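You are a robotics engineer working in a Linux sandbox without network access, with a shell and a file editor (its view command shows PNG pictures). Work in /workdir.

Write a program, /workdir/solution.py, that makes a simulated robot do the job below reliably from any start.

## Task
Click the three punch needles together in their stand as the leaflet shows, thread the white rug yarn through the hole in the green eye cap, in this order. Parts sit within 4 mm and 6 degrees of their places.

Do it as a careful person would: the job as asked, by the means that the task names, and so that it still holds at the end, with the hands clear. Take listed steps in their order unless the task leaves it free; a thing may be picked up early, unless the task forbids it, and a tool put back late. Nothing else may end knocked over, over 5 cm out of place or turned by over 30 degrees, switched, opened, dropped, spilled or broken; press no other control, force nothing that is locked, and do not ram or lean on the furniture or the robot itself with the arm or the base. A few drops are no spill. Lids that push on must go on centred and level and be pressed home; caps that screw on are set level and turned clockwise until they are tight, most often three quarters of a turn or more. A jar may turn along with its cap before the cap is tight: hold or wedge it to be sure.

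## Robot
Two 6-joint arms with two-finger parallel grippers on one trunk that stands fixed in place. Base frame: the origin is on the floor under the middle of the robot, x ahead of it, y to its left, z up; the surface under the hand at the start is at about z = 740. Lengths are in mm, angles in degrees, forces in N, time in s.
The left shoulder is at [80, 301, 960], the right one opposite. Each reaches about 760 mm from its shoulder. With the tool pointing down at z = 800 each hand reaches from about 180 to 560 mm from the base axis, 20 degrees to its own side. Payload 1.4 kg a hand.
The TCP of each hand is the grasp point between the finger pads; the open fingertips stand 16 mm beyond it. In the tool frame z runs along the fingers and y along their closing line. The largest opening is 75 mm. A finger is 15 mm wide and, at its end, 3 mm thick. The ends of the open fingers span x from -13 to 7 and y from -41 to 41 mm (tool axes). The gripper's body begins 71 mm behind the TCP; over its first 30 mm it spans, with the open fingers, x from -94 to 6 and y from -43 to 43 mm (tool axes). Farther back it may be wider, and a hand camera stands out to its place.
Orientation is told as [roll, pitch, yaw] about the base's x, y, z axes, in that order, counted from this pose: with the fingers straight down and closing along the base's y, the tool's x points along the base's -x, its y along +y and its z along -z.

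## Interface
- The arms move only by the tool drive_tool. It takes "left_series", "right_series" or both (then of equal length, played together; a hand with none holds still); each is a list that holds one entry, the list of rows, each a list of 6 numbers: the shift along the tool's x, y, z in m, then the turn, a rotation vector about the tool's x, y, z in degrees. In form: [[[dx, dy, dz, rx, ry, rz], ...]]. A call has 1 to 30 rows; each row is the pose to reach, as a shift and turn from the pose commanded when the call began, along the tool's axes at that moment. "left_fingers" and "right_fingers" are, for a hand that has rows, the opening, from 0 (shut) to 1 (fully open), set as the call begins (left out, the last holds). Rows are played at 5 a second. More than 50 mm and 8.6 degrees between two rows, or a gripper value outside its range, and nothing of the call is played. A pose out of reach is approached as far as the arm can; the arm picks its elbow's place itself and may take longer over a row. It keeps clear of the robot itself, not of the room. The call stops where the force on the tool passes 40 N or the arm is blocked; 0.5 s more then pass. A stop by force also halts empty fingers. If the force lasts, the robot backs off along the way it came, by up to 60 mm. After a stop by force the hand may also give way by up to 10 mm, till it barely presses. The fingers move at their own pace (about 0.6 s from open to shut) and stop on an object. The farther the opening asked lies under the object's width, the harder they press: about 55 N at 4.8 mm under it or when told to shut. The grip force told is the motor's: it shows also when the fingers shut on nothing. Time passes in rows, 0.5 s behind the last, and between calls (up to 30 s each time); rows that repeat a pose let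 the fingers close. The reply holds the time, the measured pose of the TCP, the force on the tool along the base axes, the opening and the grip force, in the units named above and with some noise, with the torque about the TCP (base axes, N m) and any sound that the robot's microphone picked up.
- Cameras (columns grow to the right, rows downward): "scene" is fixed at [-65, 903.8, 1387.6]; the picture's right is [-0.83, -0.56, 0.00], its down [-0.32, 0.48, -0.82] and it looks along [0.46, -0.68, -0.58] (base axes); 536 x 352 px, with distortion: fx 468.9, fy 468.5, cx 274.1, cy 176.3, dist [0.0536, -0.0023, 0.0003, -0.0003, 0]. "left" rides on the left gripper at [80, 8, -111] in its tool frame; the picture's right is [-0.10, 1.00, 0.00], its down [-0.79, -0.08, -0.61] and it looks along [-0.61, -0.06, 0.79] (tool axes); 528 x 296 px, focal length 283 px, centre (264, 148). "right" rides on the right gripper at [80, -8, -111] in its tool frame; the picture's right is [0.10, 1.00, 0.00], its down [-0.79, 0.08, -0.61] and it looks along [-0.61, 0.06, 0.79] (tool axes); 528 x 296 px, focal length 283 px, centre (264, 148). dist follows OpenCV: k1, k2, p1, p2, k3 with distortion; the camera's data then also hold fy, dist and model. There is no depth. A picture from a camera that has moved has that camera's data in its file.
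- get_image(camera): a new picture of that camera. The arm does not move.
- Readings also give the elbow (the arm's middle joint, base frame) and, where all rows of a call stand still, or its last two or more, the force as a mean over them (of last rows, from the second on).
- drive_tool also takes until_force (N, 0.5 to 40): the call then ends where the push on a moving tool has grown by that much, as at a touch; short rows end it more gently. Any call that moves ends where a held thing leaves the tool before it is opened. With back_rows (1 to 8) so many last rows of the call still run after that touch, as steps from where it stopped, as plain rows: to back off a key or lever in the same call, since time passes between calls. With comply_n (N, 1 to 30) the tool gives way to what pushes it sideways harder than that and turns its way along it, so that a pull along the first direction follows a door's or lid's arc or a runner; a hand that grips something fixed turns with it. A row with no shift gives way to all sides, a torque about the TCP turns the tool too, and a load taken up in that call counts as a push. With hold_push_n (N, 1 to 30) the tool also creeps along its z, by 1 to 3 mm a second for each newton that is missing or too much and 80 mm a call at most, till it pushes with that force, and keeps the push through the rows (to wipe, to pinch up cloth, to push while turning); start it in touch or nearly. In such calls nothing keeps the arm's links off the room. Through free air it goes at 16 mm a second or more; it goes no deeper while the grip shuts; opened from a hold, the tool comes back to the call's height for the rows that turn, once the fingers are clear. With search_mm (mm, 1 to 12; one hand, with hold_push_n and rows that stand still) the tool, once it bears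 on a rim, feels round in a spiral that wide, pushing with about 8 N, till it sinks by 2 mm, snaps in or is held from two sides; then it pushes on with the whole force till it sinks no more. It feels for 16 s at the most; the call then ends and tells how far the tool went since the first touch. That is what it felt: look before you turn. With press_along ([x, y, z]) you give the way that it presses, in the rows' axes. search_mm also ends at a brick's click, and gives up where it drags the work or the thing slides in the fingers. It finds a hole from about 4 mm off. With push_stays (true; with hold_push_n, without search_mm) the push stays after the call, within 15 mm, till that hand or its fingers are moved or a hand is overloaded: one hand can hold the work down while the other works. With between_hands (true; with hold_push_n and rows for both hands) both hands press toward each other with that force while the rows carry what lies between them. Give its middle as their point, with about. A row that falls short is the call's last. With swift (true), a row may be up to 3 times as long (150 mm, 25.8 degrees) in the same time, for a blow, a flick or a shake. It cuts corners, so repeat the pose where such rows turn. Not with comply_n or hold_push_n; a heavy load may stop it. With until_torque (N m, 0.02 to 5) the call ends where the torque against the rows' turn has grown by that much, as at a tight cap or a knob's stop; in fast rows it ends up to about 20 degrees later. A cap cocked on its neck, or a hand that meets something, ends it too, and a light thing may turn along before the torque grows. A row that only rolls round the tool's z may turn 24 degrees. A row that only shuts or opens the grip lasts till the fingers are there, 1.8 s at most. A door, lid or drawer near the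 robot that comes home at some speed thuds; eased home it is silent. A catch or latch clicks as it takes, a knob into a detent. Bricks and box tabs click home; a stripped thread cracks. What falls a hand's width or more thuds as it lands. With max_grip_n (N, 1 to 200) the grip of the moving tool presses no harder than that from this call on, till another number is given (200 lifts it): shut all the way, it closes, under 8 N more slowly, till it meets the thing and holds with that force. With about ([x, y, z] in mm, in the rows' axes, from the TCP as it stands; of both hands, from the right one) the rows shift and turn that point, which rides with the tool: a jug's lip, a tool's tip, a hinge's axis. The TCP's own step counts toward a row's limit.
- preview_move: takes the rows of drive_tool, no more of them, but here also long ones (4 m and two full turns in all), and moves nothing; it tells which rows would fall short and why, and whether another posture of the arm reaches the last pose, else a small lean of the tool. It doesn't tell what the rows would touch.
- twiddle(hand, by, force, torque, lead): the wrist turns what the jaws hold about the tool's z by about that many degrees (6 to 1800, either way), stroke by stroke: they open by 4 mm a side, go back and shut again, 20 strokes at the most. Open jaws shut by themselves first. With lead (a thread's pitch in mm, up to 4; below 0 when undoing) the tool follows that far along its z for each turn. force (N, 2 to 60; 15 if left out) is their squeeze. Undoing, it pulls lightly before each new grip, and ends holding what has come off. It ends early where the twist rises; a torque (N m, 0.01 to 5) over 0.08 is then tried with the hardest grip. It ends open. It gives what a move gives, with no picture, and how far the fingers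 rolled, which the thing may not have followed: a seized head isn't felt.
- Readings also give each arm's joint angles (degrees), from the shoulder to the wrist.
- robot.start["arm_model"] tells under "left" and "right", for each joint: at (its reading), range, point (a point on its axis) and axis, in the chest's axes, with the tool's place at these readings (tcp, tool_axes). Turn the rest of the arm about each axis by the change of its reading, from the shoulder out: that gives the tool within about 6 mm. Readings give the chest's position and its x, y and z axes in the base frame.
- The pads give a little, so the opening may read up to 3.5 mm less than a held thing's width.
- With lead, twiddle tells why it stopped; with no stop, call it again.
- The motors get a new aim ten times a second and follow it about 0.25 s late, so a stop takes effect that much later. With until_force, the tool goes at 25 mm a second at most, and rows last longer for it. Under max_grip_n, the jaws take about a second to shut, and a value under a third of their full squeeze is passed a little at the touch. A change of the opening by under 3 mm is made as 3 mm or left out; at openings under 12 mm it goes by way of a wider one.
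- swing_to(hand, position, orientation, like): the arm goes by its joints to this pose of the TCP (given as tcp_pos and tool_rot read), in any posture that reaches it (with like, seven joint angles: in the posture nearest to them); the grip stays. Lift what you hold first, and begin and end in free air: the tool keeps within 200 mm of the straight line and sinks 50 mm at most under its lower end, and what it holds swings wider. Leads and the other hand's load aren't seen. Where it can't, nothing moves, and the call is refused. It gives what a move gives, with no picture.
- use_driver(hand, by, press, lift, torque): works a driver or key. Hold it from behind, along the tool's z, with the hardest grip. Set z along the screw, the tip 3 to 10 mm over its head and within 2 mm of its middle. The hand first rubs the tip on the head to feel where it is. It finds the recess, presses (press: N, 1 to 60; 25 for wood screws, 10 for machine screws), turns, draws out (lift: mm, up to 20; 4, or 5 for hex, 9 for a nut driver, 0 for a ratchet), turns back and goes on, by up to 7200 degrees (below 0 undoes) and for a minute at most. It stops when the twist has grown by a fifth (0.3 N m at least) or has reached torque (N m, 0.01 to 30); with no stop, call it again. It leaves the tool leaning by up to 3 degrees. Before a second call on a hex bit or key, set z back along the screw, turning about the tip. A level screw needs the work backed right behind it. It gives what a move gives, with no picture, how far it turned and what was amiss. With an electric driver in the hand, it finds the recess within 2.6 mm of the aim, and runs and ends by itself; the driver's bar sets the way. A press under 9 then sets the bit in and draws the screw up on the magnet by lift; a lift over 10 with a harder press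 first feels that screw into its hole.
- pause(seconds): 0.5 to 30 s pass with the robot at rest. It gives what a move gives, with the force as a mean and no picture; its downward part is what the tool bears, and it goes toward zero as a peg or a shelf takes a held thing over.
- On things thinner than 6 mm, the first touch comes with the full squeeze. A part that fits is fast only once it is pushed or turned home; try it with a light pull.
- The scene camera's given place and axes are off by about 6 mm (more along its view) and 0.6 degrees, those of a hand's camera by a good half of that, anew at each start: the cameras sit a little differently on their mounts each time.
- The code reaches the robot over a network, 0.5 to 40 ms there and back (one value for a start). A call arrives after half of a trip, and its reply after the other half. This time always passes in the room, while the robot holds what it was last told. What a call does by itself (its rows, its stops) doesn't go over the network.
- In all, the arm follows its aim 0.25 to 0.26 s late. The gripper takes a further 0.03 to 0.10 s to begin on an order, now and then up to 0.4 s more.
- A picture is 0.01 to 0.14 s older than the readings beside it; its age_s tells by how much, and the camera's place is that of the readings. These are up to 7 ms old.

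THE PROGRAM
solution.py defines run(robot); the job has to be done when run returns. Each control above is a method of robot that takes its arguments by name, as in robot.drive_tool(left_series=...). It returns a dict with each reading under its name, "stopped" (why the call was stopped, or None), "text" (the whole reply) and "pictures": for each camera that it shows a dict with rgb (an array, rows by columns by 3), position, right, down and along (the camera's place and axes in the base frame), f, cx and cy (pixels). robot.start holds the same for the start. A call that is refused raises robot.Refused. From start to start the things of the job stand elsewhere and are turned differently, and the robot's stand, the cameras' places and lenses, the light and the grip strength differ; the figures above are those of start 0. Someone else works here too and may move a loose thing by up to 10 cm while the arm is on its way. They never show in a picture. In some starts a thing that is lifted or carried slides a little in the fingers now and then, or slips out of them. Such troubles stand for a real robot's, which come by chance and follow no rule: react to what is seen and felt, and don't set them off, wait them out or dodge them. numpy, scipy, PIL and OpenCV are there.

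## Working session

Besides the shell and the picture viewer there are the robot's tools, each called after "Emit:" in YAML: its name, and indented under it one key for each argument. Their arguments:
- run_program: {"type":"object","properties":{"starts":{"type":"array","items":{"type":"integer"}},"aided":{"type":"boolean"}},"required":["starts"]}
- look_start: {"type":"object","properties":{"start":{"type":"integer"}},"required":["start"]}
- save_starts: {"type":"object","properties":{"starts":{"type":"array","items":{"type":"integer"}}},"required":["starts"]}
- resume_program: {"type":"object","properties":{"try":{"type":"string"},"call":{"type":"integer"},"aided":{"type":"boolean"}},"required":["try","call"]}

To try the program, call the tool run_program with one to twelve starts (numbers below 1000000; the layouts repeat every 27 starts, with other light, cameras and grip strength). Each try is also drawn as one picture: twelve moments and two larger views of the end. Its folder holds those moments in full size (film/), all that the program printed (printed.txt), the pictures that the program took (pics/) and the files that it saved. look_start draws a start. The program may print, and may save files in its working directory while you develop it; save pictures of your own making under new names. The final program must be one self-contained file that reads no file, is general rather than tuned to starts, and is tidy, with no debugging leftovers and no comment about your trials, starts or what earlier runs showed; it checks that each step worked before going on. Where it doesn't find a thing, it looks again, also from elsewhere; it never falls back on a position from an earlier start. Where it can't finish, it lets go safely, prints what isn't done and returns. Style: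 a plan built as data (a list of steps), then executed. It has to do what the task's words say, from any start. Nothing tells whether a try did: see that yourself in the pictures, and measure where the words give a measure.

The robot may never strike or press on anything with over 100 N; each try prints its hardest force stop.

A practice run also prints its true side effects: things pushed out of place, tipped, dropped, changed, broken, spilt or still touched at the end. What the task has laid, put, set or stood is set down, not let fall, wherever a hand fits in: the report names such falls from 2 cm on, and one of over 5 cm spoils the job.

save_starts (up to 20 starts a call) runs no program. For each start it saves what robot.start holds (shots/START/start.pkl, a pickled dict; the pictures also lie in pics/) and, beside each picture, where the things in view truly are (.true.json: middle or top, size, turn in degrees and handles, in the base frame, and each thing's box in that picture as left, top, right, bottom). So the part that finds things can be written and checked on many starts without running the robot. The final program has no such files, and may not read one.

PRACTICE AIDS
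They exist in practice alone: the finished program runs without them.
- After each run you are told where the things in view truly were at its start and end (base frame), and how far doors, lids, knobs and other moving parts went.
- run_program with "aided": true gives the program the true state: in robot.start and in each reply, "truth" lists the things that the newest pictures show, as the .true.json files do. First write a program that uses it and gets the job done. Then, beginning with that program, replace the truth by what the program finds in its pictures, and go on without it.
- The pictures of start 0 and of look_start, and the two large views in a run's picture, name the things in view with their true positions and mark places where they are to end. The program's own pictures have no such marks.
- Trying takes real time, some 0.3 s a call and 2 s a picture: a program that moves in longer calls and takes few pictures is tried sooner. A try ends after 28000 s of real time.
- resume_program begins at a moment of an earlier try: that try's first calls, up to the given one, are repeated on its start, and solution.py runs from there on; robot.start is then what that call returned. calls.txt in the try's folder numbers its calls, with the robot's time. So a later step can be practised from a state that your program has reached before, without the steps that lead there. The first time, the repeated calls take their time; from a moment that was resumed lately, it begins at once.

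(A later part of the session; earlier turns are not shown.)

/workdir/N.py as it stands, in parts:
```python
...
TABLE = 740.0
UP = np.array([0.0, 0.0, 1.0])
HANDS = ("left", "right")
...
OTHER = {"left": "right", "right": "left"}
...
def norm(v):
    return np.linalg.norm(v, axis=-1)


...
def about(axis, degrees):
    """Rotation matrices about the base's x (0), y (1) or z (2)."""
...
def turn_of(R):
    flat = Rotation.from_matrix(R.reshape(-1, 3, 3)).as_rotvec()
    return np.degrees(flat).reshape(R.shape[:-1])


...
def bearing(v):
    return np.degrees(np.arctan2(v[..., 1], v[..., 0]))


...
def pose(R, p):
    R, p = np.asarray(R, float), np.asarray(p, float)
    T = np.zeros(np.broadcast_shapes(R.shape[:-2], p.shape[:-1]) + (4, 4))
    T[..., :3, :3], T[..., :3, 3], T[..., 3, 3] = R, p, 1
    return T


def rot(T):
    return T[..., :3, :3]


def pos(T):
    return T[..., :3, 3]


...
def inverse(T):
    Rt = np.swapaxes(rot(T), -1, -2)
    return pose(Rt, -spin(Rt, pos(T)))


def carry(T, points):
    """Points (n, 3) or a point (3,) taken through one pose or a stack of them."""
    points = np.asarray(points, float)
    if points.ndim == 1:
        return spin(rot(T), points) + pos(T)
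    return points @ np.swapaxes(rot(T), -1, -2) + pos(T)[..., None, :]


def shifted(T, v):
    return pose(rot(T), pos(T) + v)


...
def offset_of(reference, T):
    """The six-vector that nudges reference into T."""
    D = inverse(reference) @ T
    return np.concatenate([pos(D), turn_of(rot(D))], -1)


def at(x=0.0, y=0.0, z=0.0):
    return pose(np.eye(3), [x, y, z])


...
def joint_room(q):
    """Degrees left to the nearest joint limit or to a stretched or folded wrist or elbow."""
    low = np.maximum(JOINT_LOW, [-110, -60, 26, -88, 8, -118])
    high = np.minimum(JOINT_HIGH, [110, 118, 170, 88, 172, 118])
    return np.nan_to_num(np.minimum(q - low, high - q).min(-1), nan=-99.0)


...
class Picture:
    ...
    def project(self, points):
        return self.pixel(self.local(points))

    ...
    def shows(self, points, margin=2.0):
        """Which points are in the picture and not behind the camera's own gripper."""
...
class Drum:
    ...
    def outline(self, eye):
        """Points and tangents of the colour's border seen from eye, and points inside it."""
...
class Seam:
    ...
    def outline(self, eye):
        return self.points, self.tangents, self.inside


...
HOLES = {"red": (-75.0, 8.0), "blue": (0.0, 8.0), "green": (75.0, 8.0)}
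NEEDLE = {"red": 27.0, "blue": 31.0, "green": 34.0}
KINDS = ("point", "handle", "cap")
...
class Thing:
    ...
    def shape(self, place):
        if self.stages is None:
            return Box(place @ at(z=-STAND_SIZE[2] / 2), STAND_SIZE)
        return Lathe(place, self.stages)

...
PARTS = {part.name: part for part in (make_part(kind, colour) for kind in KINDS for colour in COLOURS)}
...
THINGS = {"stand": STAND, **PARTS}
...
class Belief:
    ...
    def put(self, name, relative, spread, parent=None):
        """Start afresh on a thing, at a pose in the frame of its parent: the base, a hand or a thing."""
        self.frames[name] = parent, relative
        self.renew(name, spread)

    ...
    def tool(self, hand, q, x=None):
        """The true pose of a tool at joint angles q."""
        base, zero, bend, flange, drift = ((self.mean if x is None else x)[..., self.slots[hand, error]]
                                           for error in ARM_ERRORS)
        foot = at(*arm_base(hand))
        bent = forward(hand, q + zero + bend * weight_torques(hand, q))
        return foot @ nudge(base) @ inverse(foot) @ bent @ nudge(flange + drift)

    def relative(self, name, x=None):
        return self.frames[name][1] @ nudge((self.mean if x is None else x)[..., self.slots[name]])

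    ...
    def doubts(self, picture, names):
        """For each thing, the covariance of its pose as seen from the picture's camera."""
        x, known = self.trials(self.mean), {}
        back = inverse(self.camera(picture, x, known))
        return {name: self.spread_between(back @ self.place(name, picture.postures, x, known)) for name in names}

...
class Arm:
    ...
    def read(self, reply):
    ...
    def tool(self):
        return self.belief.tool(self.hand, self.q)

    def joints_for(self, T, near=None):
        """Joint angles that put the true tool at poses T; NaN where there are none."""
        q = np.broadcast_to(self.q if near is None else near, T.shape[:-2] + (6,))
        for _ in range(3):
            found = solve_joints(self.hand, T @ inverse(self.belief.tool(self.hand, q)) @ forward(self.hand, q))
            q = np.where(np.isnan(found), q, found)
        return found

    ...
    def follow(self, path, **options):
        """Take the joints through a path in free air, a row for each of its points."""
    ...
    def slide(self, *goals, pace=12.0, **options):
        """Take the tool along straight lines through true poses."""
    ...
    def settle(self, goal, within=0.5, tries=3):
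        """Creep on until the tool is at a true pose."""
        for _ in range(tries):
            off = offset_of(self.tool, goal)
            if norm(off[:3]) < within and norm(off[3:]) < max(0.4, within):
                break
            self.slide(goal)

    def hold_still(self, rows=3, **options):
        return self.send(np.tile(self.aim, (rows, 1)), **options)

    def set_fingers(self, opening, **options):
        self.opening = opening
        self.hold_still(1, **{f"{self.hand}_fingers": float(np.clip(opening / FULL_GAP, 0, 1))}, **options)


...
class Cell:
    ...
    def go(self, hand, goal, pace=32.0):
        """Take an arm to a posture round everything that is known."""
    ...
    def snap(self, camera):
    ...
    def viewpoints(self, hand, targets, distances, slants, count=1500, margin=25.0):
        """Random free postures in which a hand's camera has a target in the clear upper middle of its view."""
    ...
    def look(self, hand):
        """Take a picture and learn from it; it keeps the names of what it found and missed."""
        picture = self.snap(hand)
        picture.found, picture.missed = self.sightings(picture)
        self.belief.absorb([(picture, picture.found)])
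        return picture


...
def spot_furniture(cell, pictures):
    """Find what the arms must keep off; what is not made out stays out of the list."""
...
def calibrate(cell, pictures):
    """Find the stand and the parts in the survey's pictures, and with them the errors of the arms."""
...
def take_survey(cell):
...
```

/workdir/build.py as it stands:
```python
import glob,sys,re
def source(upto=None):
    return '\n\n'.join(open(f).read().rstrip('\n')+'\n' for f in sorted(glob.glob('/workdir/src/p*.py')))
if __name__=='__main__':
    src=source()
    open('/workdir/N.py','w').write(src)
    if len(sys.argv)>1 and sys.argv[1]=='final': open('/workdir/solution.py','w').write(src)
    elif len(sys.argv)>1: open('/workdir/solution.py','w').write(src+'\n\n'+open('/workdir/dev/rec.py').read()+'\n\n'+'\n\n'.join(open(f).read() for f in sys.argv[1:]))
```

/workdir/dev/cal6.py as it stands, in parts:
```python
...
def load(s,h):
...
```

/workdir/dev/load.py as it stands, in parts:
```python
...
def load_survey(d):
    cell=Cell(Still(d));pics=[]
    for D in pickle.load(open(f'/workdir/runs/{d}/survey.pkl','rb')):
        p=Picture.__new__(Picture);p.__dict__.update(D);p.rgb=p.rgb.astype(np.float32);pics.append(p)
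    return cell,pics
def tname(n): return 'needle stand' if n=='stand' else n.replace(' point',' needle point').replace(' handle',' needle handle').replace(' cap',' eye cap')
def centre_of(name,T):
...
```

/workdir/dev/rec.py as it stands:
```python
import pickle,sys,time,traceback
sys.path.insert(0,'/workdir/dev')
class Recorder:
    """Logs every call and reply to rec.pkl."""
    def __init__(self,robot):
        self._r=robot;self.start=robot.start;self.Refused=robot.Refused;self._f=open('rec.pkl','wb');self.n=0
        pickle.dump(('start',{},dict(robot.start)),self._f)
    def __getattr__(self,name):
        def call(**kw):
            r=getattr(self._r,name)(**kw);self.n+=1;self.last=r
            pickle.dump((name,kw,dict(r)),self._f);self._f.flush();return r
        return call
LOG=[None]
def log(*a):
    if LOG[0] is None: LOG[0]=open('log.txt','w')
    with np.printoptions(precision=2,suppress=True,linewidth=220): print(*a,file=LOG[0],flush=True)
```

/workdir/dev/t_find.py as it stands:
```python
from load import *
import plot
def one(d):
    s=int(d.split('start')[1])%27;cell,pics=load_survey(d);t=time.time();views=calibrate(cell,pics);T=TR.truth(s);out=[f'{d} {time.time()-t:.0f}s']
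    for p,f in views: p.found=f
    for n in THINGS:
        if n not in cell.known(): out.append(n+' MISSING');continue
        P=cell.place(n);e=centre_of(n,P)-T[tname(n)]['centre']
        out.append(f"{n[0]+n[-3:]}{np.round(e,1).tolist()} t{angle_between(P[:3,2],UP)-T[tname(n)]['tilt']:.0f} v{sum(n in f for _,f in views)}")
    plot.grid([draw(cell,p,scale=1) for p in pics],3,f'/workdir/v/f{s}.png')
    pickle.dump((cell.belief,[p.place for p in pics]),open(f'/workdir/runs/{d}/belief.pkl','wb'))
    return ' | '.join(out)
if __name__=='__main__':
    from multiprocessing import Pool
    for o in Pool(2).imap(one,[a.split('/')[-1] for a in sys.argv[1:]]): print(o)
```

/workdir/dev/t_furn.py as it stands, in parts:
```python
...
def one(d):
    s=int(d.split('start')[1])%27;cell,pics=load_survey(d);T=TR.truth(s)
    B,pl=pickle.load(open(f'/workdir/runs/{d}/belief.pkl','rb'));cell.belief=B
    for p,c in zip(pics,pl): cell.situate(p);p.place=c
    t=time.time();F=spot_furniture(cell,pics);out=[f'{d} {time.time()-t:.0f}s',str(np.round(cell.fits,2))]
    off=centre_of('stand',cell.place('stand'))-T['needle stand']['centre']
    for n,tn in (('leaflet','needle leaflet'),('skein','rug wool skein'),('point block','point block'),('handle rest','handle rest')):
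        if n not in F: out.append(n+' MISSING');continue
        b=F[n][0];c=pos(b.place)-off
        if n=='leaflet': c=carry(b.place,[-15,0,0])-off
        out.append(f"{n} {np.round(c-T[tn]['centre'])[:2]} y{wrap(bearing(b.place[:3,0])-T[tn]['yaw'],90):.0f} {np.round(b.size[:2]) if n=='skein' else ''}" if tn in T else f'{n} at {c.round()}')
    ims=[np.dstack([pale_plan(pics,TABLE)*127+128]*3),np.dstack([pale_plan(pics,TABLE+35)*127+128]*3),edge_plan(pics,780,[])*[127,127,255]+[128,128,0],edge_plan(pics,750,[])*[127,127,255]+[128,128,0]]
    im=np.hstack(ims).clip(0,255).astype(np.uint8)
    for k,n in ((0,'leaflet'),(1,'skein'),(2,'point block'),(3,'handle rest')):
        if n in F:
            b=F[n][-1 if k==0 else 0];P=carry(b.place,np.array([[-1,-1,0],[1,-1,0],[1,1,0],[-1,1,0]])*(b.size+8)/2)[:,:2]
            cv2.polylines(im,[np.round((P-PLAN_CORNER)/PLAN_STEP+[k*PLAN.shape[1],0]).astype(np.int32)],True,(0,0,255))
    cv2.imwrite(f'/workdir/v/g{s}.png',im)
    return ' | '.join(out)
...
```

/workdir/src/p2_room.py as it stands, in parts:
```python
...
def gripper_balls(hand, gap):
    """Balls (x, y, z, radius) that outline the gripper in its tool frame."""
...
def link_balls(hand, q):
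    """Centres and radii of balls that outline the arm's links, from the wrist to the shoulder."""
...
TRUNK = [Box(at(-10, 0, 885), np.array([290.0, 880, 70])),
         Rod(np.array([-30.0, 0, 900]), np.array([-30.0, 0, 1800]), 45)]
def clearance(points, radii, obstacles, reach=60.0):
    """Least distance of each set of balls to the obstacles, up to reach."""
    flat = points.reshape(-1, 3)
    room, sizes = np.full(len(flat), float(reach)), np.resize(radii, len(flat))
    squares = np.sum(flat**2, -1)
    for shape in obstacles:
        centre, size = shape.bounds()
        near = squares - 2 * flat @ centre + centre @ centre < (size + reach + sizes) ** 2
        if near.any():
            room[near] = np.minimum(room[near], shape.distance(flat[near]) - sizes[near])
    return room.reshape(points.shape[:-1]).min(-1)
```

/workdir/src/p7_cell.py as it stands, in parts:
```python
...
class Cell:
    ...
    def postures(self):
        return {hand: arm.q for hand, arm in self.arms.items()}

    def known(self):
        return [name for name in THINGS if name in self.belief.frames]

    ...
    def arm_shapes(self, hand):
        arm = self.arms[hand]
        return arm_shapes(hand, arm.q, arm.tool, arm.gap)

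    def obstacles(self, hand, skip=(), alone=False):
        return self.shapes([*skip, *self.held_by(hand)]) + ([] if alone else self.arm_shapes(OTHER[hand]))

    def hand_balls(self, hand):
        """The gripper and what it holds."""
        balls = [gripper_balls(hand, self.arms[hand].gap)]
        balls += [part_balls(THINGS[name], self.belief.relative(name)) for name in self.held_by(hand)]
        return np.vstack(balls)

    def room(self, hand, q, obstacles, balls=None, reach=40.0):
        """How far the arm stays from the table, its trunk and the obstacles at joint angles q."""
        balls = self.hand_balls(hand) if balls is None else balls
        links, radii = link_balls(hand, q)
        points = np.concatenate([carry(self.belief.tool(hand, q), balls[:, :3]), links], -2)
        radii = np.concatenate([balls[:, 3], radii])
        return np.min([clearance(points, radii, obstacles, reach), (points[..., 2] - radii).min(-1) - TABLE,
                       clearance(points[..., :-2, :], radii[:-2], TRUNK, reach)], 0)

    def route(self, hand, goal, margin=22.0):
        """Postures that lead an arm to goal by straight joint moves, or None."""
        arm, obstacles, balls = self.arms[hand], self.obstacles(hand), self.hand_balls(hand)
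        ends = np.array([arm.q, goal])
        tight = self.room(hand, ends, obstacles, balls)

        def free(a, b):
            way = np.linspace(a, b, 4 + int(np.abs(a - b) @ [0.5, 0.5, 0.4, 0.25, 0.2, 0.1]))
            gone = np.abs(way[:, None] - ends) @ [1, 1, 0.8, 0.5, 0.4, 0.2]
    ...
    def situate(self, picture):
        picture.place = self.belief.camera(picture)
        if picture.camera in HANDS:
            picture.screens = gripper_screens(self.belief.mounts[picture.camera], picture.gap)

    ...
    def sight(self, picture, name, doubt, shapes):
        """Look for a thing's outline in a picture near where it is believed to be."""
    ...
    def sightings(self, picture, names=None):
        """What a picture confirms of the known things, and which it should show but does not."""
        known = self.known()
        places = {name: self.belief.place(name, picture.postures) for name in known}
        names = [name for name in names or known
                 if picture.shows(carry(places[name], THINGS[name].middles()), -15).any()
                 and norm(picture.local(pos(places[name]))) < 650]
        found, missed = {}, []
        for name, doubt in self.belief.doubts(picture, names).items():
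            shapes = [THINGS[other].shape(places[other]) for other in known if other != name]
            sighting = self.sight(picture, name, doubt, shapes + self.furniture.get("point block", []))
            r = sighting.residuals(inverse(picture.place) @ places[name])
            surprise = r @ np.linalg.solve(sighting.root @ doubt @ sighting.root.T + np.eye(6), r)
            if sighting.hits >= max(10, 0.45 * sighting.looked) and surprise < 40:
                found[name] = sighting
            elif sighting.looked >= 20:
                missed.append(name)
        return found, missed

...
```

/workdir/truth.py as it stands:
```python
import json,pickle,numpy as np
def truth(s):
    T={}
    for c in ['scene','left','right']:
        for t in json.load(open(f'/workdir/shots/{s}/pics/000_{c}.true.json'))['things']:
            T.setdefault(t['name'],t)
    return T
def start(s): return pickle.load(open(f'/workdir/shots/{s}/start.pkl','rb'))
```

View /workdir/start0/pics/000_scene.png

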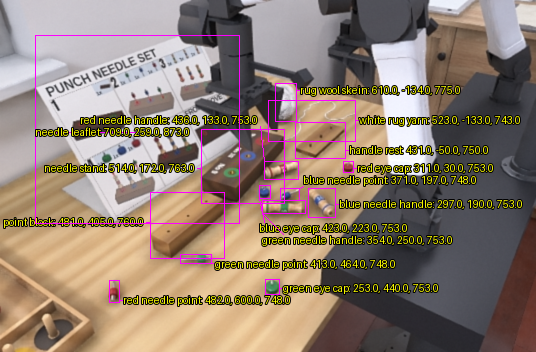

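```bash
cd /workdir && python3 - <<'E'
import re
s=open('src/p2_room.py').read()
s=s.replace('"""Least distance of each set of balls to the obstacles, up to reach."""','"""Distance of each ball to the obstacles, up to reach."""')
s=s.replace("return room.reshape(points.shape[:-1]).min(-1)","return room.reshape(points.shape[:-1])")
open('src/p2_room.py','w').write(s)
s=open('src/p7_cell.py').read()
old=s[s.index('    def room(self'):s.index('    def route(')]
new='''    def rooms(self, hand, q, obstacles, balls, reach):
        """How far each ball of the hand and the arm stays from the table, the trunk and the obstacles."""
        links, radii = link_balls(hand, q)
        points = np.concatenate([carry(self.belief.tool(hand, q), balls[:, :3]), links], -2)
        radii = np.concatenate([balls[:, 3], radii])
        rooms = np.minimum(clearance(points, radii, obstacles, reach), points[..., 2] - radii - TABLE)
        rooms[..., :-2] = np.minimum(rooms[..., :-2], clearance(points[..., :-2, :], radii[:-2], TRUNK, reach))
        return rooms

    def room(self, hand, q, obstacles, balls=None, reach=40.0):
        return self.rooms(hand, q, obstacles, self.hand_balls(hand) if balls is None else balls, reach).min(-1)

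'''
s=s.replace(old,new)
s=s.replace('''        found, missed = {}, []
        for name, doubt in self.belief.doubts(picture, names).items():
            shapes = [THINGS[other].shape(places[other]) for other in known if other != name]
            sighting = self.sight(picture, name, doubt, shapes + self.furniture.get("point block", []))
''','''        found, missed, other_hand = {}, [], OTHER[picture.camera]
        fixed = self.furniture.get("point block", []) + arm_shapes(
            other_hand, picture.postures[other_hand], self.belief.place(other_hand, picture.postures), self.arms[other_hand].gap)
        for name, doubt in self.belief.doubts(picture, names).items():
            shapes = [THINGS[other].shape(places[other]) for other in known if other != name]
            sighting = self.sight(picture, name, doubt, shapes + fixed)
''')
open('src/p7_cell.py','w').write(s)
E
cat > src/p9_grasps.py <<'E'
# ---------------------------------------------------------------- choosing how to take a part

FINGER_TIP = np.array([[5.6, 0, 15], [-8.1, 0, 15]])
HOVER = 50.0


@dataclass
class Grip:
    """How a kind of part is held."""
    width: float
    opening: float
    pad: tuple  # where its axis crosses the finger pads, in the tool frame
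    middle: float  # the place on its axis that is held
    floor: float  # the fingertips stay above this place on its axis
    pitches: tuple  # angles between the fingers and its downward axis
    seated: float  # height of its origin over the origin of what it sits on


GRIPS = {"point": Grip(15.5, 34, (0, 0, 10.5), 0, -5, (-65, -60, -55, -50, -45, -30, -15, 0, 15, 30, 50, 55, 60, 65), 7),
         "handle": Grip(19.6, 44, (-1.5, 0, 8), 1.5, -30, (-90, -80, -70, -60, -52, -30, 0, 30, 52, 60, 70, 80, 90), 52),
         "cap": Grip(24, 44, (-1.3, 0, 10), 0, -5, (-60, -50, -40, -30, -20, -10, 0, 10, 20, 30, 40, 50), 44.5)}


def hold_for(kind, pitch):
    """A part's pose in the tool frame when it is held at a pitch."""
    grip, R = GRIPS[kind], about(1, 180 + pitch)
    along = max(grip.middle, grip.floor - ((FINGER_TIP - grip.pad) @ R[:, 2]).min())
    return pose(R, grip.pad - along * R[:, 2])


def rolled(place, degrees):
    return place @ pose(about(2, degrees), np.zeros(3))


def support_of(name):
    part = PARTS[name]
    return {"point": "stand", "handle": f"{part.colour} point", "cap": f"{part.colour} handle"}[part.kind]


def seat_on_support(name):
    part = PARTS[name]
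    return at(*(HOLES[part.colour] if part.kind == "point" else (0, 0)), GRIPS[part.kind].seated)


def ease(cell, hand, tools, opening, skip, firm=()):
    """From 0 (impossible) to 1, how easily an arm comes straight down to each tool pose; and its postures over them."""
    q = cell.arms[hand].joints_for(shifted(tools, np.array([0, HOVER / 2, HOVER])[:, None, None] * UP))
    score = np.clip(joint_room(q).min(0) / 16 - 0.1, 0, 1) * (np.abs(q[0] - q[2]).max(-1) < 40)
    balls = gripper_balls(hand, opening)
    wanted = np.concatenate([np.clip(2.4 - 0.08 * balls[:, 2], 1.2, 10), np.full(12, 20)])
    solid = [THINGS[name].shape(cell.place(name)) for name in firm]
    loose = cell.obstacles(hand, [*skip, *firm], alone=True)
    for level in q:
        live = score > 0
        if live.any():
            rooms = cell.rooms(hand, level[live], solid, balls, 21) / wanted
            score[live] = np.minimum(score[live], 1.4 * rooms.min(-1) - 0.4)
        live = score > 0
        if live.any():
            links, radii = link_balls(hand, level[live])
            points = np.concatenate([carry(cell.belief.tool(hand, level[live]), balls[:, :3]), links], -2)
            rooms = clearance(points, np.concatenate([balls[:, 3], radii]), loose, 26) / (wanted + 5)
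            score[live] = np.minimum(score[live], rooms.min(-1) + 0.1)
    return np.maximum(score, 0), q[2]


@dataclass
class Grasp:
    hand: str
    pitch: float
    roll: float  # of the hand round the part's axis
    score: float


def seat_options(cell, hand, name, hold, rolls):
    seat = cell.place(support_of(name)) @ seat_on_support(name)
    return ease(cell, hand, rolled(seat, rolls) @ inverse(hold), GRIPS[PARTS[name].kind].opening, [name], ["stand"])


def pick_options(cell, hand, name, place, hold, rolls):
    tools = rolled(place, rolls) @ inverse(hold)
    score, q = ease(cell, hand, tools, GRIPS[PARTS[name].kind].opening, [name])
    return score * np.clip(1 - 2 * np.abs(tools[:, 2, 1]), 0, 1), q


def plan_grasps(cell, name, hands=HANDS):
    """The grasps that serve both to pick a part up and to seat it, the best first."""
    kind, place, grasps = PARTS[name].kind, cell.place(name), []
    rolls = np.arange(0.0, 360, 10)
    for hand, pitch in itertools.product(hands, GRIPS[kind].pitches):
        hold = hold_for(kind, pitch)
        picks = pick_options(cell, hand, name, place, hold, rolls)[0]
        if picks.max() > 0:
            seats = seat_options(cell, hand, name, hold, rolls)[0]
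            seats = np.maximum(seats, np.roll(seats, 18)) if kind == "cap" else seats.max()
            scores = np.minimum(picks, seats) + 0.2 * picks * seats
            grasps += [Grasp(hand, pitch, roll, score) for roll, score in zip(rolls, scores) if score > 0]
    return sorted(grasps, key=lambda grasp: -grasp.score)
E
cat > dev/t_plan.py <<'E'
from load import *
def loaded(d):
    cell,pics=load_survey(d)
    B,pl=pickle.load(open(f'/workdir/runs/{d}/belief.pkl','rb'));cell.belief=B
    for a in cell.arms.values(): a.belief=B
    for p,c in zip(pics,pl): cell.situate(p);p.place=c
    cell.furniture=spot_furniture(cell,pics);return cell,pics
if __name__=='__main__':
  for d in sys.argv[1:]:
    d=d.split('/')[-1];cell,pics=loaded(d);print(d,pos(cell.place('stand')),bearing(cell.place('stand')[:3,0]))
    for k in KINDS:
      for c in ('blue','red','green'):
        n=f'{c} {k}'
        if n not in cell.known(): print(n,'missing')
        else:
          t=time.time();G=plan_grasps(cell,n);P=cell.place(n)
          print(n,pos(P).round(),round(bearing(P[:3,2])),f'{time.time()-t:.1f}s',[(g.hand[0],g.pitch,int(g.roll),round(float(g.score),2)) for g in G[:5]])
        cell.belief.put(n,seat_on_support(n),[.3]*6,support_of(n))
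E
export OMP_NUM_THREADS=1 OPENBLAS_NUM_THREADS=1; python3 build.py && python3 dev/t_find.py runs/011_start{0,1} && python3 dev/t_plan.py runs/011_start{0,1,16,23}
```

```text
011_start0 5s | sand[-11.1, 0.2, -0.2] t0 v9 | rint[-10.1, 2.2, 0.0] t0 v1 | bint[-11.4, 1.3, 0.2] t-1 v7 | gint[-9.7, -4.2, 9.1] t24 v2 | rdle[-11.1, 0.8, 0.1] t0 v6 | bdle[-11.5, 0.4, -0.1] t-0 v3 | gdle[-11.1, 0.6, -0.0] t-0 v6 | rcap[-11.1, 0.6, 0.0] t0 v5 | bcap[-10.6, 0.7, 0.1] t0 v7 | gcap[-10.7, 1.6, -0.1] t0 v3
011_start1 4s | sand[-9.6, -2.2, -0.0] t0 v8 | rint[-8.9, -1.9, -0.2] t-1 v3 | bint[217.3, -362.9, -4.9] t19 v1 | gint[-9.0, -2.2, 0.4] t-0 v7 | rdle[-9.7, -2.0, 0.2] t-0 v6 | blue handle MISSING | gdle[-9.7, -2.5, -0.1] t-0 v7 | rcap[-8.8, 0.8, -0.1] t0 v2 | bcap[-8.6, -1.9, -0.2] t0 v5 | gcap[-9.6, -2.3, 0.1] t0 v2
011_start0 [502.94 172.22 785.84] 97.8526714089972
blue point [363. 208. 748.] 72 0.1s [('l', -50, 90, 0.41), ('l', -55, 90, 0.23), ('l', -45, 90, 0.08)]
red point [466. 608. 748.] 138 0.1s [('l', -55, 90, 0.55), ('l', -50, 90, 0.39), ('l', -45, 90, 0.26)]
green point [393. 456. 752.] -161 0.1s []
blue handle [286. 190. 753.] -32 0.1s [('l', 70, 270, 1.2), ('l', 80, 270, 1.2), ('l', 60, 270, 0.83)]
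red handle [425. 134. 753.] -117 0.2s [('l', 70, 270, 1.2), ('l', -60, 90, 1.2), ('l', -52, 90, 1.16), ('l', 80, 270, 0.86), ('l', 60, 270, 0.72)]
green handle [343. 251. 753.] -148 0.1s [('l', -60, 90, 1.2), ('l', -52, 90, 1.19), ('l', -70, 90, 0.45), ('l', 52, 270, 0.16)]
blue cap [412. 224. 747.] -111 0.2s [('l', 40, 60, 1.2), ('l', 40, 50, 1.2), ('l', 30, 40, 1.2), ('l', 40, 40, 1.2), ('l', 30, 30, 1.2)]
red cap [300.  31. 747.] 84 0.3s [('l', 20, 260, 1.2), ('l', 30, 260, 1.2), ('l', 40, 260, 1.2), ('l', 20, 270, 1.2), ('l', 30, 270, 1.2)]
green cap [242. 442. 746.] 127 0.2s [('l', 10, 100, 1.19), ('l', 10, 90, 1.18), ('l', 10, 80, 1.18), ('l', 10, 70, 1.17), ('l', 10, 110, 1.17)]
011_start1 [440.36 215.76 785.95] -7.406373738354577
blue point [865. 131. 740.] -122 0.1s []
red point [491. 456. 748.] -139 0.1s [('l', -55, 90, 0.58), ('l', -50, 90, 0.38), ('l', -45, 90, 0.23)]
green point [427. 324. 748.] -24 0.1s []
blue handle missing
red handle [432.  -7. 753.] -2 0.1s []
green handle [421.  63. 753.] -108 0.2s [('l', 70, 270, 1.18), ('l', 60, 270, 0.92), ('l', 80, 270, 0.54), ('l', -70, 90, 0.39), ('l', 52, 270, 0.22)]
blue cap [666. 242. 746.] 37 0.1s [('l', 40, 330, 0.93), ('l', 40, 340, 0.93), ('l', 30, 350, 0.84), ('l', 30, 340, 0.63), ('l', 40, 350, 0.44)]
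red cap [362. 446. 746.] 82 0.2s [('l', 0, 300, 1.13), ('l', 0, 90, 1.13), ('l', 0, 100, 1.13), ('l', 0, 310, 1.12), ('l', 0, 80, 1.12)]
green cap [407. 431. 747.] 48 0.2s [('l', 20, 50, 1.2), ('l', 30, 50, 1.2), ('l', 40, 50, 1.2), ('l', 20, 40, 1.2), ('l', 30, 40, 1.2)]
011_start16 [488.68  89.51 786.  ] -83.9191147421714
blue point [440. 358. 748.] 125 0.1s [('l', -50, 90, 0.41), ('l', -45, 90, 0.27), ('l', -55, 90, 0.25)]
red point [336. 238. 748.] -160 0.1s [('l', -45, 90, 0.38), ('l', -50, 90, 0.36), ('l', -55, 90, 0.25)]
green point [434. 236. 748.] -136 0.1s []
blue handle [ 447. -118.  760.] 155 0.2s [('l', -60, 90, 1.2), ('l', -52, 90, 1.2), ('r', -60, 90, 0.98), ('l', -70, 90, 0.83), ('l', -60, 100, 0.8)]
red handle [ 449. -231.  759.] -135 0.1s []
green handle [362. 156. 753.] 41 0.1s [('l', -80, 90, 0.08)]
blue cap [411. 420. 745.] -92 0.1s [('l', 20, 240, 0.74), ('l', 30, 240, 0.35), ('l', 20, 250, 0.17)]
red cap [665. 664. 756.] 38 0.1s []
green cap [710. 459. 743.] 41 0.1s []
011_start23 [456.53 169.64 786.04] -179.50351158683947
blue point [418. 388. 748.] 164 0.1s [('l', -50, 90, 0.68), ('l', -45, 90, 0.52), ('l', -55, 90, 0.5)]
red point [709. 242. 748.] 41 0.1s []
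green point [552. 260. 748.] -99 0.1s [('l', -55, 90, 0.21)]
blue handle [634. 307. 753.] 152 0.1s [('l', -60, 90, 1.2), ('l', -52, 90, 1.2), ('l', -70, 90, 0.39)]
red handle [408.  26. 759.] 166 0.2s [('l', -60, 90, 1.2), ('l', -52, 90, 1.2), ('l', -60, 80, 0.79), ('l', -52, 80, 0.79), ('l', -60, 100, 0.78)]
green handle [415. 306. 753.] 89 0.2s [('l', -70, 90, 1.2), ('l', 60, 270, 1.2), ('l', 70, 270, 1.2), ('l', -60, 90, 1.05), ('l', 80, 270, 0.82)]
blue cap missing
red cap [513. 484. 747.] 145 0.1s [('l', -10, 100, 0.43), ('l', -20, 270, 0.31), ('l', 30, 100, 0.21), ('l', 30, 90, 0.2), ('l', -20, 90, 0.17)]
green cap [631.  97. 747.] 13 0.1s [('l', 50, 270, 1.15), ('l', 50, 280, 0.19), ('l', 50, 260, 0.14)]
```

```bash
cd /workdir && cat >> dev/rec.py <<'E'
def checkpoint(cell,name):
    r=cell.robot;cell.robot=None
    for a in cell.arms.values(): a.robot=None
    D={k:v for k,v in cell.__dict__.items()}
    pickle.dump((r.n,D),open(f'ck_{name}.pkl','wb'));cell.robot=r
    for a in cell.arms.values(): a.robot=r
    log('checkpoint',name,'call',r.n)
def restore(robot,path):
    n,D=Unpick(open(path,'rb')).load();cell=Cell.__new__(Cell);cell.__dict__.update(D);cell.robot=robot;robot.n=n
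    for a in cell.arms.values(): a.robot=robot
    return cell
class Unpick(pickle.Unpickler):
    def find_class(self,m,n):
        return globals()[n] if m in ('solution','N','__main__','program') and n in globals() else super().find_class(m,n)
def tname(n): return 'needle stand' if n=='stand' else n.replace(' point',' needle point').replace(' handle',' needle handle').replace(' cap',' eye cap')
def centre_of(name,T):
    if name=='stand': return carry(T,[0,0,-23])
    st=THINGS[name].stages;return carry(T,[0,0,(st[:,0].min()+st[:,1].max())/2])
def overlay(cell,p,scale=2):
    im=cv2.resize(np.clip(p.rgb,0,255).astype(np.uint8),None,fx=scale,fy=scale,interpolation=cv2.INTER_CUBIC)
    for n in cell.known():
        T=cell.belief.place(n,p.postures)
        P=np.vstack([d.outline(carry(inverse(T),pos(p.place)))[0] for d in THINGS[n].drums]);P=carry(T,P);P=P[p.shows(P)]
        for u in p.project(P): cv2.circle(im,tuple(int(x) for x in np.round((u+.5)*scale-.5)),0,(255,255,0) if n in p.found else (255,0,255),-1)
    return im[...,::-1]
SHOT=[0]
def shot(cell,p,tag=''):
    SHOT[0]+=1;cv2.imwrite(f'o{SHOT[0]:03d}_{tag}.png',overlay(cell,p))
E
cat > dev/exp1.py <<'E'
def tr(cell,*names):
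    T={t['name']:t for t in cell.robot.last.get('truth',[])}
    return {n:(T[tname(n)]['centre'],T[tname(n)]['tilt'],T[tname(n)]['yaw']) for n in names if tname(n) in T}
def peek(cell,hand,name,tag):
    before=cell.place(name);p=cell.look(hand);shot(cell,p,tag)
    log(tag,'found',list(p.found),'missed',p.missed,'moved',offset_of(before,cell.place(name)),'bel',centre_of(name,cell.place(name)),centre_of('stand',cell.place('stand')),tr(cell,name,'stand'))
    return p
def inspect(cell,hand,name):
    q,cams=cell.viewpoints(hand,pos(cell.place(name)),(170,210),(0,25),1500)
    cell.go(hand,q[np.argmin(norm(q-cell.arms[hand].q))]);return peek(cell,hand,name,'inspect')
def pick(cell,name,g):
    hand,arm,kind=g.hand,cell.arms[g.hand],PARTS[name].kind;grip=GRIPS[kind];hold=hold_for(kind,g.pitch)
    def target(h=0): return shifted(rolled(cell.place(name),g.roll)@inverse(hold),h*UP)
    arm.set_fingers(grip.opening)
    cell.go(hand,arm.joints_for(target(HOVER)));peek(cell,hand,name,'hover')
    arm.slide(target(8));peek(cell,hand,name,'low');arm.slide(target(0));arm.settle(target(0));peek(cell,hand,name,'at');arm.settle(target(0))
    log('off',offset_of(target(0),arm.tool),'force',arm.force)
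    arm.set_fingers(0);arm.hold_still(2);log('gap',arm.gap,arm.text)
    rel=inverse(arm.tool)@rolled(cell.place(name),g.roll);log('rel-hold',offset_of(hold,rel))
    ax=rot(rel)[:,2];rel=pose(about(1,math.degrees(math.atan2(ax[0],ax[2]))),pos(rel)*[1,0,1])
    cell.belief.put(name,rel,(1,.4,1,.7,3,.01),hand)
    arm.slide(shifted(arm.tool,HOVER*UP));peek(cell,hand,name,'lifted');log('in hand',offset_of(hold,cell.belief.relative(name)))
def seat(cell,name,hand,err=(0,0,0)):
    arm,kind=cell.arms[hand],PARTS[name].kind;rolls=np.arange(0.,360,10)
    sc,q=seat_options(cell,hand,name,cell.belief.relative(name),rolls);sc=ndimage.uniform_filter1d(sc,3,mode='wrap')*(sc>0);roll=rolls[sc.argmax()];log('seat',sc.max(),roll,q[sc.argmax()])
    def target(h=0): return shifted(rolled(cell.place(support_of(name))@seat_on_support(name),roll)@inverse(cell.belief.relative(name)),h*UP+err)
    enter={'point':NEEDLE[PARTS[name].colour],'handle':10,'cap':7}[kind]
    cell.go(hand,arm.joints_for(target(enter+25)));peek(cell,hand,name,'over')
    arm.slide(target(enter+6));arm.settle(target(enter+6));peek(cell,hand,name,'near');arm.settle(target(enter+4));peek(cell,hand,name,'near2')
    checkpoint(cell,kind)
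    arm.hold_still(4);f0=arm.force;log('f0',f0,arm.text)
    hs=[enter+2,enter,enter-2]+([enter-8,15,8] if kind=='point' else [])
    for h in hs+list(np.arange(min(hs[-1]-2,5),-30,-2.)):
        arm.follow(arm.joints_for(target(h))[None]);txt=arm.text;arm.hold_still(3)
        d=pos(arm.tool)-pos(target(0));log('h',h,'is',d,turn_of(rot(arm.tool)@rot(target(0)).T),'f',arm.force-f0,[l for l in (txt+arm.text).split('\n') if 'sound' in l.lower() or 'click' in l.lower()])
        if h%4<2: peek(cell,hand,name,f'h{h}') if 0 else None
        if norm(arm.force-f0)>26: break
    p=cell.snap(hand);shot(cell,p,'pressed');log(tr(cell,name,'stand'))
    arm.follow(arm.joints_for(target(2))[None]);arm.hold_still(3);log('relaxed',pos(arm.tool)-pos(target(0)),arm.force-f0)
    arm.set_fingers(GRIPS[kind].opening)
    cell.belief.put(name,seat_on_support(name),(.5,.5,2,.5,.5,.01),support_of(name))
    arm.slide(shifted(arm.tool,HOVER*UP));peek(cell,hand,name,'done');inspect(cell,hand,name);log('seated at',pos(cell.belief.relative(name)))
def run(robot):
    robot=Recorder(robot);cell=Cell(robot)
    try:
        pics=take_survey(cell);calibrate(cell,pics);cell.furniture=spot_furniture(cell,pics);checkpoint(cell,'survey')
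        for name in ('blue point','blue handle','blue cap'):
            log('=====',name);inspect(cell,'left',name);G=plan_grasps(cell,name);log(G[:2]);pick(cell,name,G[0]);seat(cell,name,G[0].hand)
    except Exception: log(traceback.format_exc());print(traceback.format_exc()[-300:])
E
python3 build.py dev/exp1.py
```

```text
(no output)
```

Emit:
run_program:
  starts: [0]
  aided: true

```text
start 0: the program ran to its end; ended at 88 s after 36 calls; force stops 0; side effects: none; picture: runs/012_start0/film.png
truly, at the start (base frame, mm): needle stand middle [514.0, 172.0, 763.0], turned 98.0 degrees; red needle point middle [482.0, 600.0, 748.0], turned 48.0 degrees; blue needle point middle [371.0, 197.0, 748.0], turned 162.0 degrees; green needle point middle [413.0, 464.0, 748.0], turned -56.0 degrees; red needle handle middle [436.0, 133.0, 753.0], turned -32.0 degrees; red eye cap middle [311.0, 30.0, 753.0], turned -177.0 degrees; blue needle handle middle [297.0, 190.0, 753.0], turned -122.0 degrees; blue eye cap middle [423.0, 223.0, 753.0], turned -4.0 degrees; green needle handle middle [354.0, 250.0, 753.0], turned 129.0 degrees; green eye cap middle [253.0, 440.0, 753.0], turned 20.0 degrees; white rug yarn middle [523.0, -133.0, 743.0]; point block middle [481.0, 405.0, 760.0], turned -90.0 degrees; handle rest middle [431.0, -50.0, 750.0], turned -90.0 degrees; needle leaflet middle [709.0, 259.0, 873.0], turned -94.0 degrees; rug wool skein middle [610.0, -134.0, 775.0], turned -60.0 degrees
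truly, at the end (base frame, mm): needle stand middle [514.0, 172.0, 763.0], turned 98.0 degrees; red needle point middle [482.0, 600.0, 748.0], turned 48.0 degrees; green needle point middle [413.0, 464.0, 748.0], turned -56.0 degrees; red eye cap middle [311.0, 30.0, 753.0], turned -177.0 degrees; blue needle handle middle [297.0, 190.0, 753.0], turned -122.0 degrees; blue eye cap middle [423.0, 223.0, 753.0], turned -4.0 degrees; green needle handle middle [354.0, 250.0, 753.0], turned 129.0 degrees; green eye cap middle [253.0, 440.0, 753.0], turned 20.0 degrees; white rug yarn middle [523.0, -133.0, 743.0]; point block middle [481.0, 405.0, 760.0], turned -90.0 degrees
      ~~~~~~~~~~^^^^^^^^^^^^^^^
  File "solution.py", line 1640, in checkpoint
    pickle.dump((r.n,D),open(f'ck_{name}.pkl','wb'));cell.robot=r
    ~~~~~~~~~~~^^^^^^^^^^^^^^^^^^^^^^^^^^^^^^^^^^^^^
_pickle.PicklingError: Can't pickle <class '<run_path>.Belief'>: import of module '<run_path>' failed
```

```bash
cd /workdir && python3 - <<'E'
s=open('dev/rec.py').read()
a=s.index('def checkpoint');b=s.index('def tname')
s=s[:a]+'''class Pick(pickle.Pickler):
    def persistent_id(self,o):
        if isinstance(o,type) and globals().get(o.__name__) is o and o.__module__==Cell.__module__: return 'class:'+o.__name__
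        if isinstance(o,Recorder): return 'robot'
class Unpick(pickle.Unpickler):
    def persistent_load(self,k): return self.robot if k=='robot' else globals()[k[6:]]
def checkpoint(cell,name,extra=None):
    with open(f'ck_{name}.pkl','wb') as f: Pick(f).dump((cell.robot.n,cell,extra))
    log('checkpoint',name,'call',cell.robot.n)
def restore(robot,path):
    u=Unpick(open(path,'rb'));u.robot=robot;n,cell,extra=u.load()
    if robot is not None: robot.n=n
    return cell,extra
'''+s[b:]
open('dev/rec.py','w').write(s)
E
python3 build.py dev/exp1.py; python3 - <<'E'
import runpy,pickle,os,sys
sys.path.insert(0,'/workdir/dev');os.chdir('/tmp')
g=runpy.run_path('/workdir/solution.py')
class R:
    start=pickle.load(open('/workdir/runs/012_start0/rec.pkl','rb'))[2];Refused=Exception
G=g['run'].__globals__
r=G['Recorder'](R());c=G['Cell'](r);G['checkpoint'](c,'x');print(G['restore'](r,'ck_x.pkl'))
E
```

```text
(<<run_path>.Cell object at 0x7f2d083fa710>, None)
```

Emit:
run_program:
  starts: [0]
  aided: true

```text
start 0: the program ran to its end; ended at 367 s after 272 calls; force stops 0; side effects: none; picture: runs/013_start0/film.png
truly, at the start (base frame, mm): needle stand middle [514.0, 172.0, 763.0], turned 98.0 degrees; red needle point middle [482.0, 600.0, 748.0], turned 48.0 degrees; blue needle point middle [371.0, 197.0, 748.0], turned 162.0 degrees; green needle point middle [413.0, 464.0, 748.0], turned -56.0 degrees; red needle handle middle [436.0, 133.0, 753.0], turned -32.0 degrees; red eye cap middle [311.0, 30.0, 753.0], turned -177.0 degrees; blue needle handle middle [297.0, 190.0, 753.0], turned -122.0 degrees; blue eye cap middle [423.0, 223.0, 753.0], turned -4.0 degrees; green needle handle middle [354.0, 250.0, 753.0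], turned 129.0 degrees; green eye cap middle [253.0, 440.0, 753.0], turned 20.0 degrees; white rug yarn middle [523.0, -133.0, 743.0]; point block middle [481.0, 405.0, 760.0], turned -90.0 degrees; handle rest middle [431.0, -50.0, 750.0], turned -90.0 degrees; needle leaflet middle [709.0, 259.0, 873.0], turned -94.0 degrees; rug wool skein middle [610.0, -134.0, 775.0], turned -60.0 degrees
truly, at the end (base frame, mm): needle stand middle [514.0, 172.0, 763.0], turned 98.0 degrees; red needle point middle [482.0, 600.0, 748.0], turned 48.0 degrees; blue needle point middle [506.0, 171.0, 782.0], turned 126.0 degrees; green needle point middle [413.0, 464.0, 748.0], turned -56.0 degrees; red needle handle middle [436.0, 133.0, 753.0], turned -32.0 degrees; red eye cap middle [311.0, 30.0, 753.0], turned -177.0 degrees; blue needle handle middle [550.0, 112.0, 799.0], turned -160.0 degrees; blue eye cap middle [571.0, 173.0, 754.0], turned 61.0 degrees; green needle handle middle [354.0, 250.0, 753.0], turned 129.0 degrees; green eye cap middle [253.0, 440.0, 753.0], turned 20.0 degrees; white rug yarn middle [523.0, -133.0, 743.0]; needle leaflet middle [709.0, 259.0, 873.0], turned -94.0 degrees; point block middle [481.0, 405.0, 760.0], turned -90.0 degrees; handle rest middle [431.0, -50.0, 750.0], turned -90.0 degrees; rug wool skein middle [610.0, -134.0, 775.0], turned -60.0 degrees
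```

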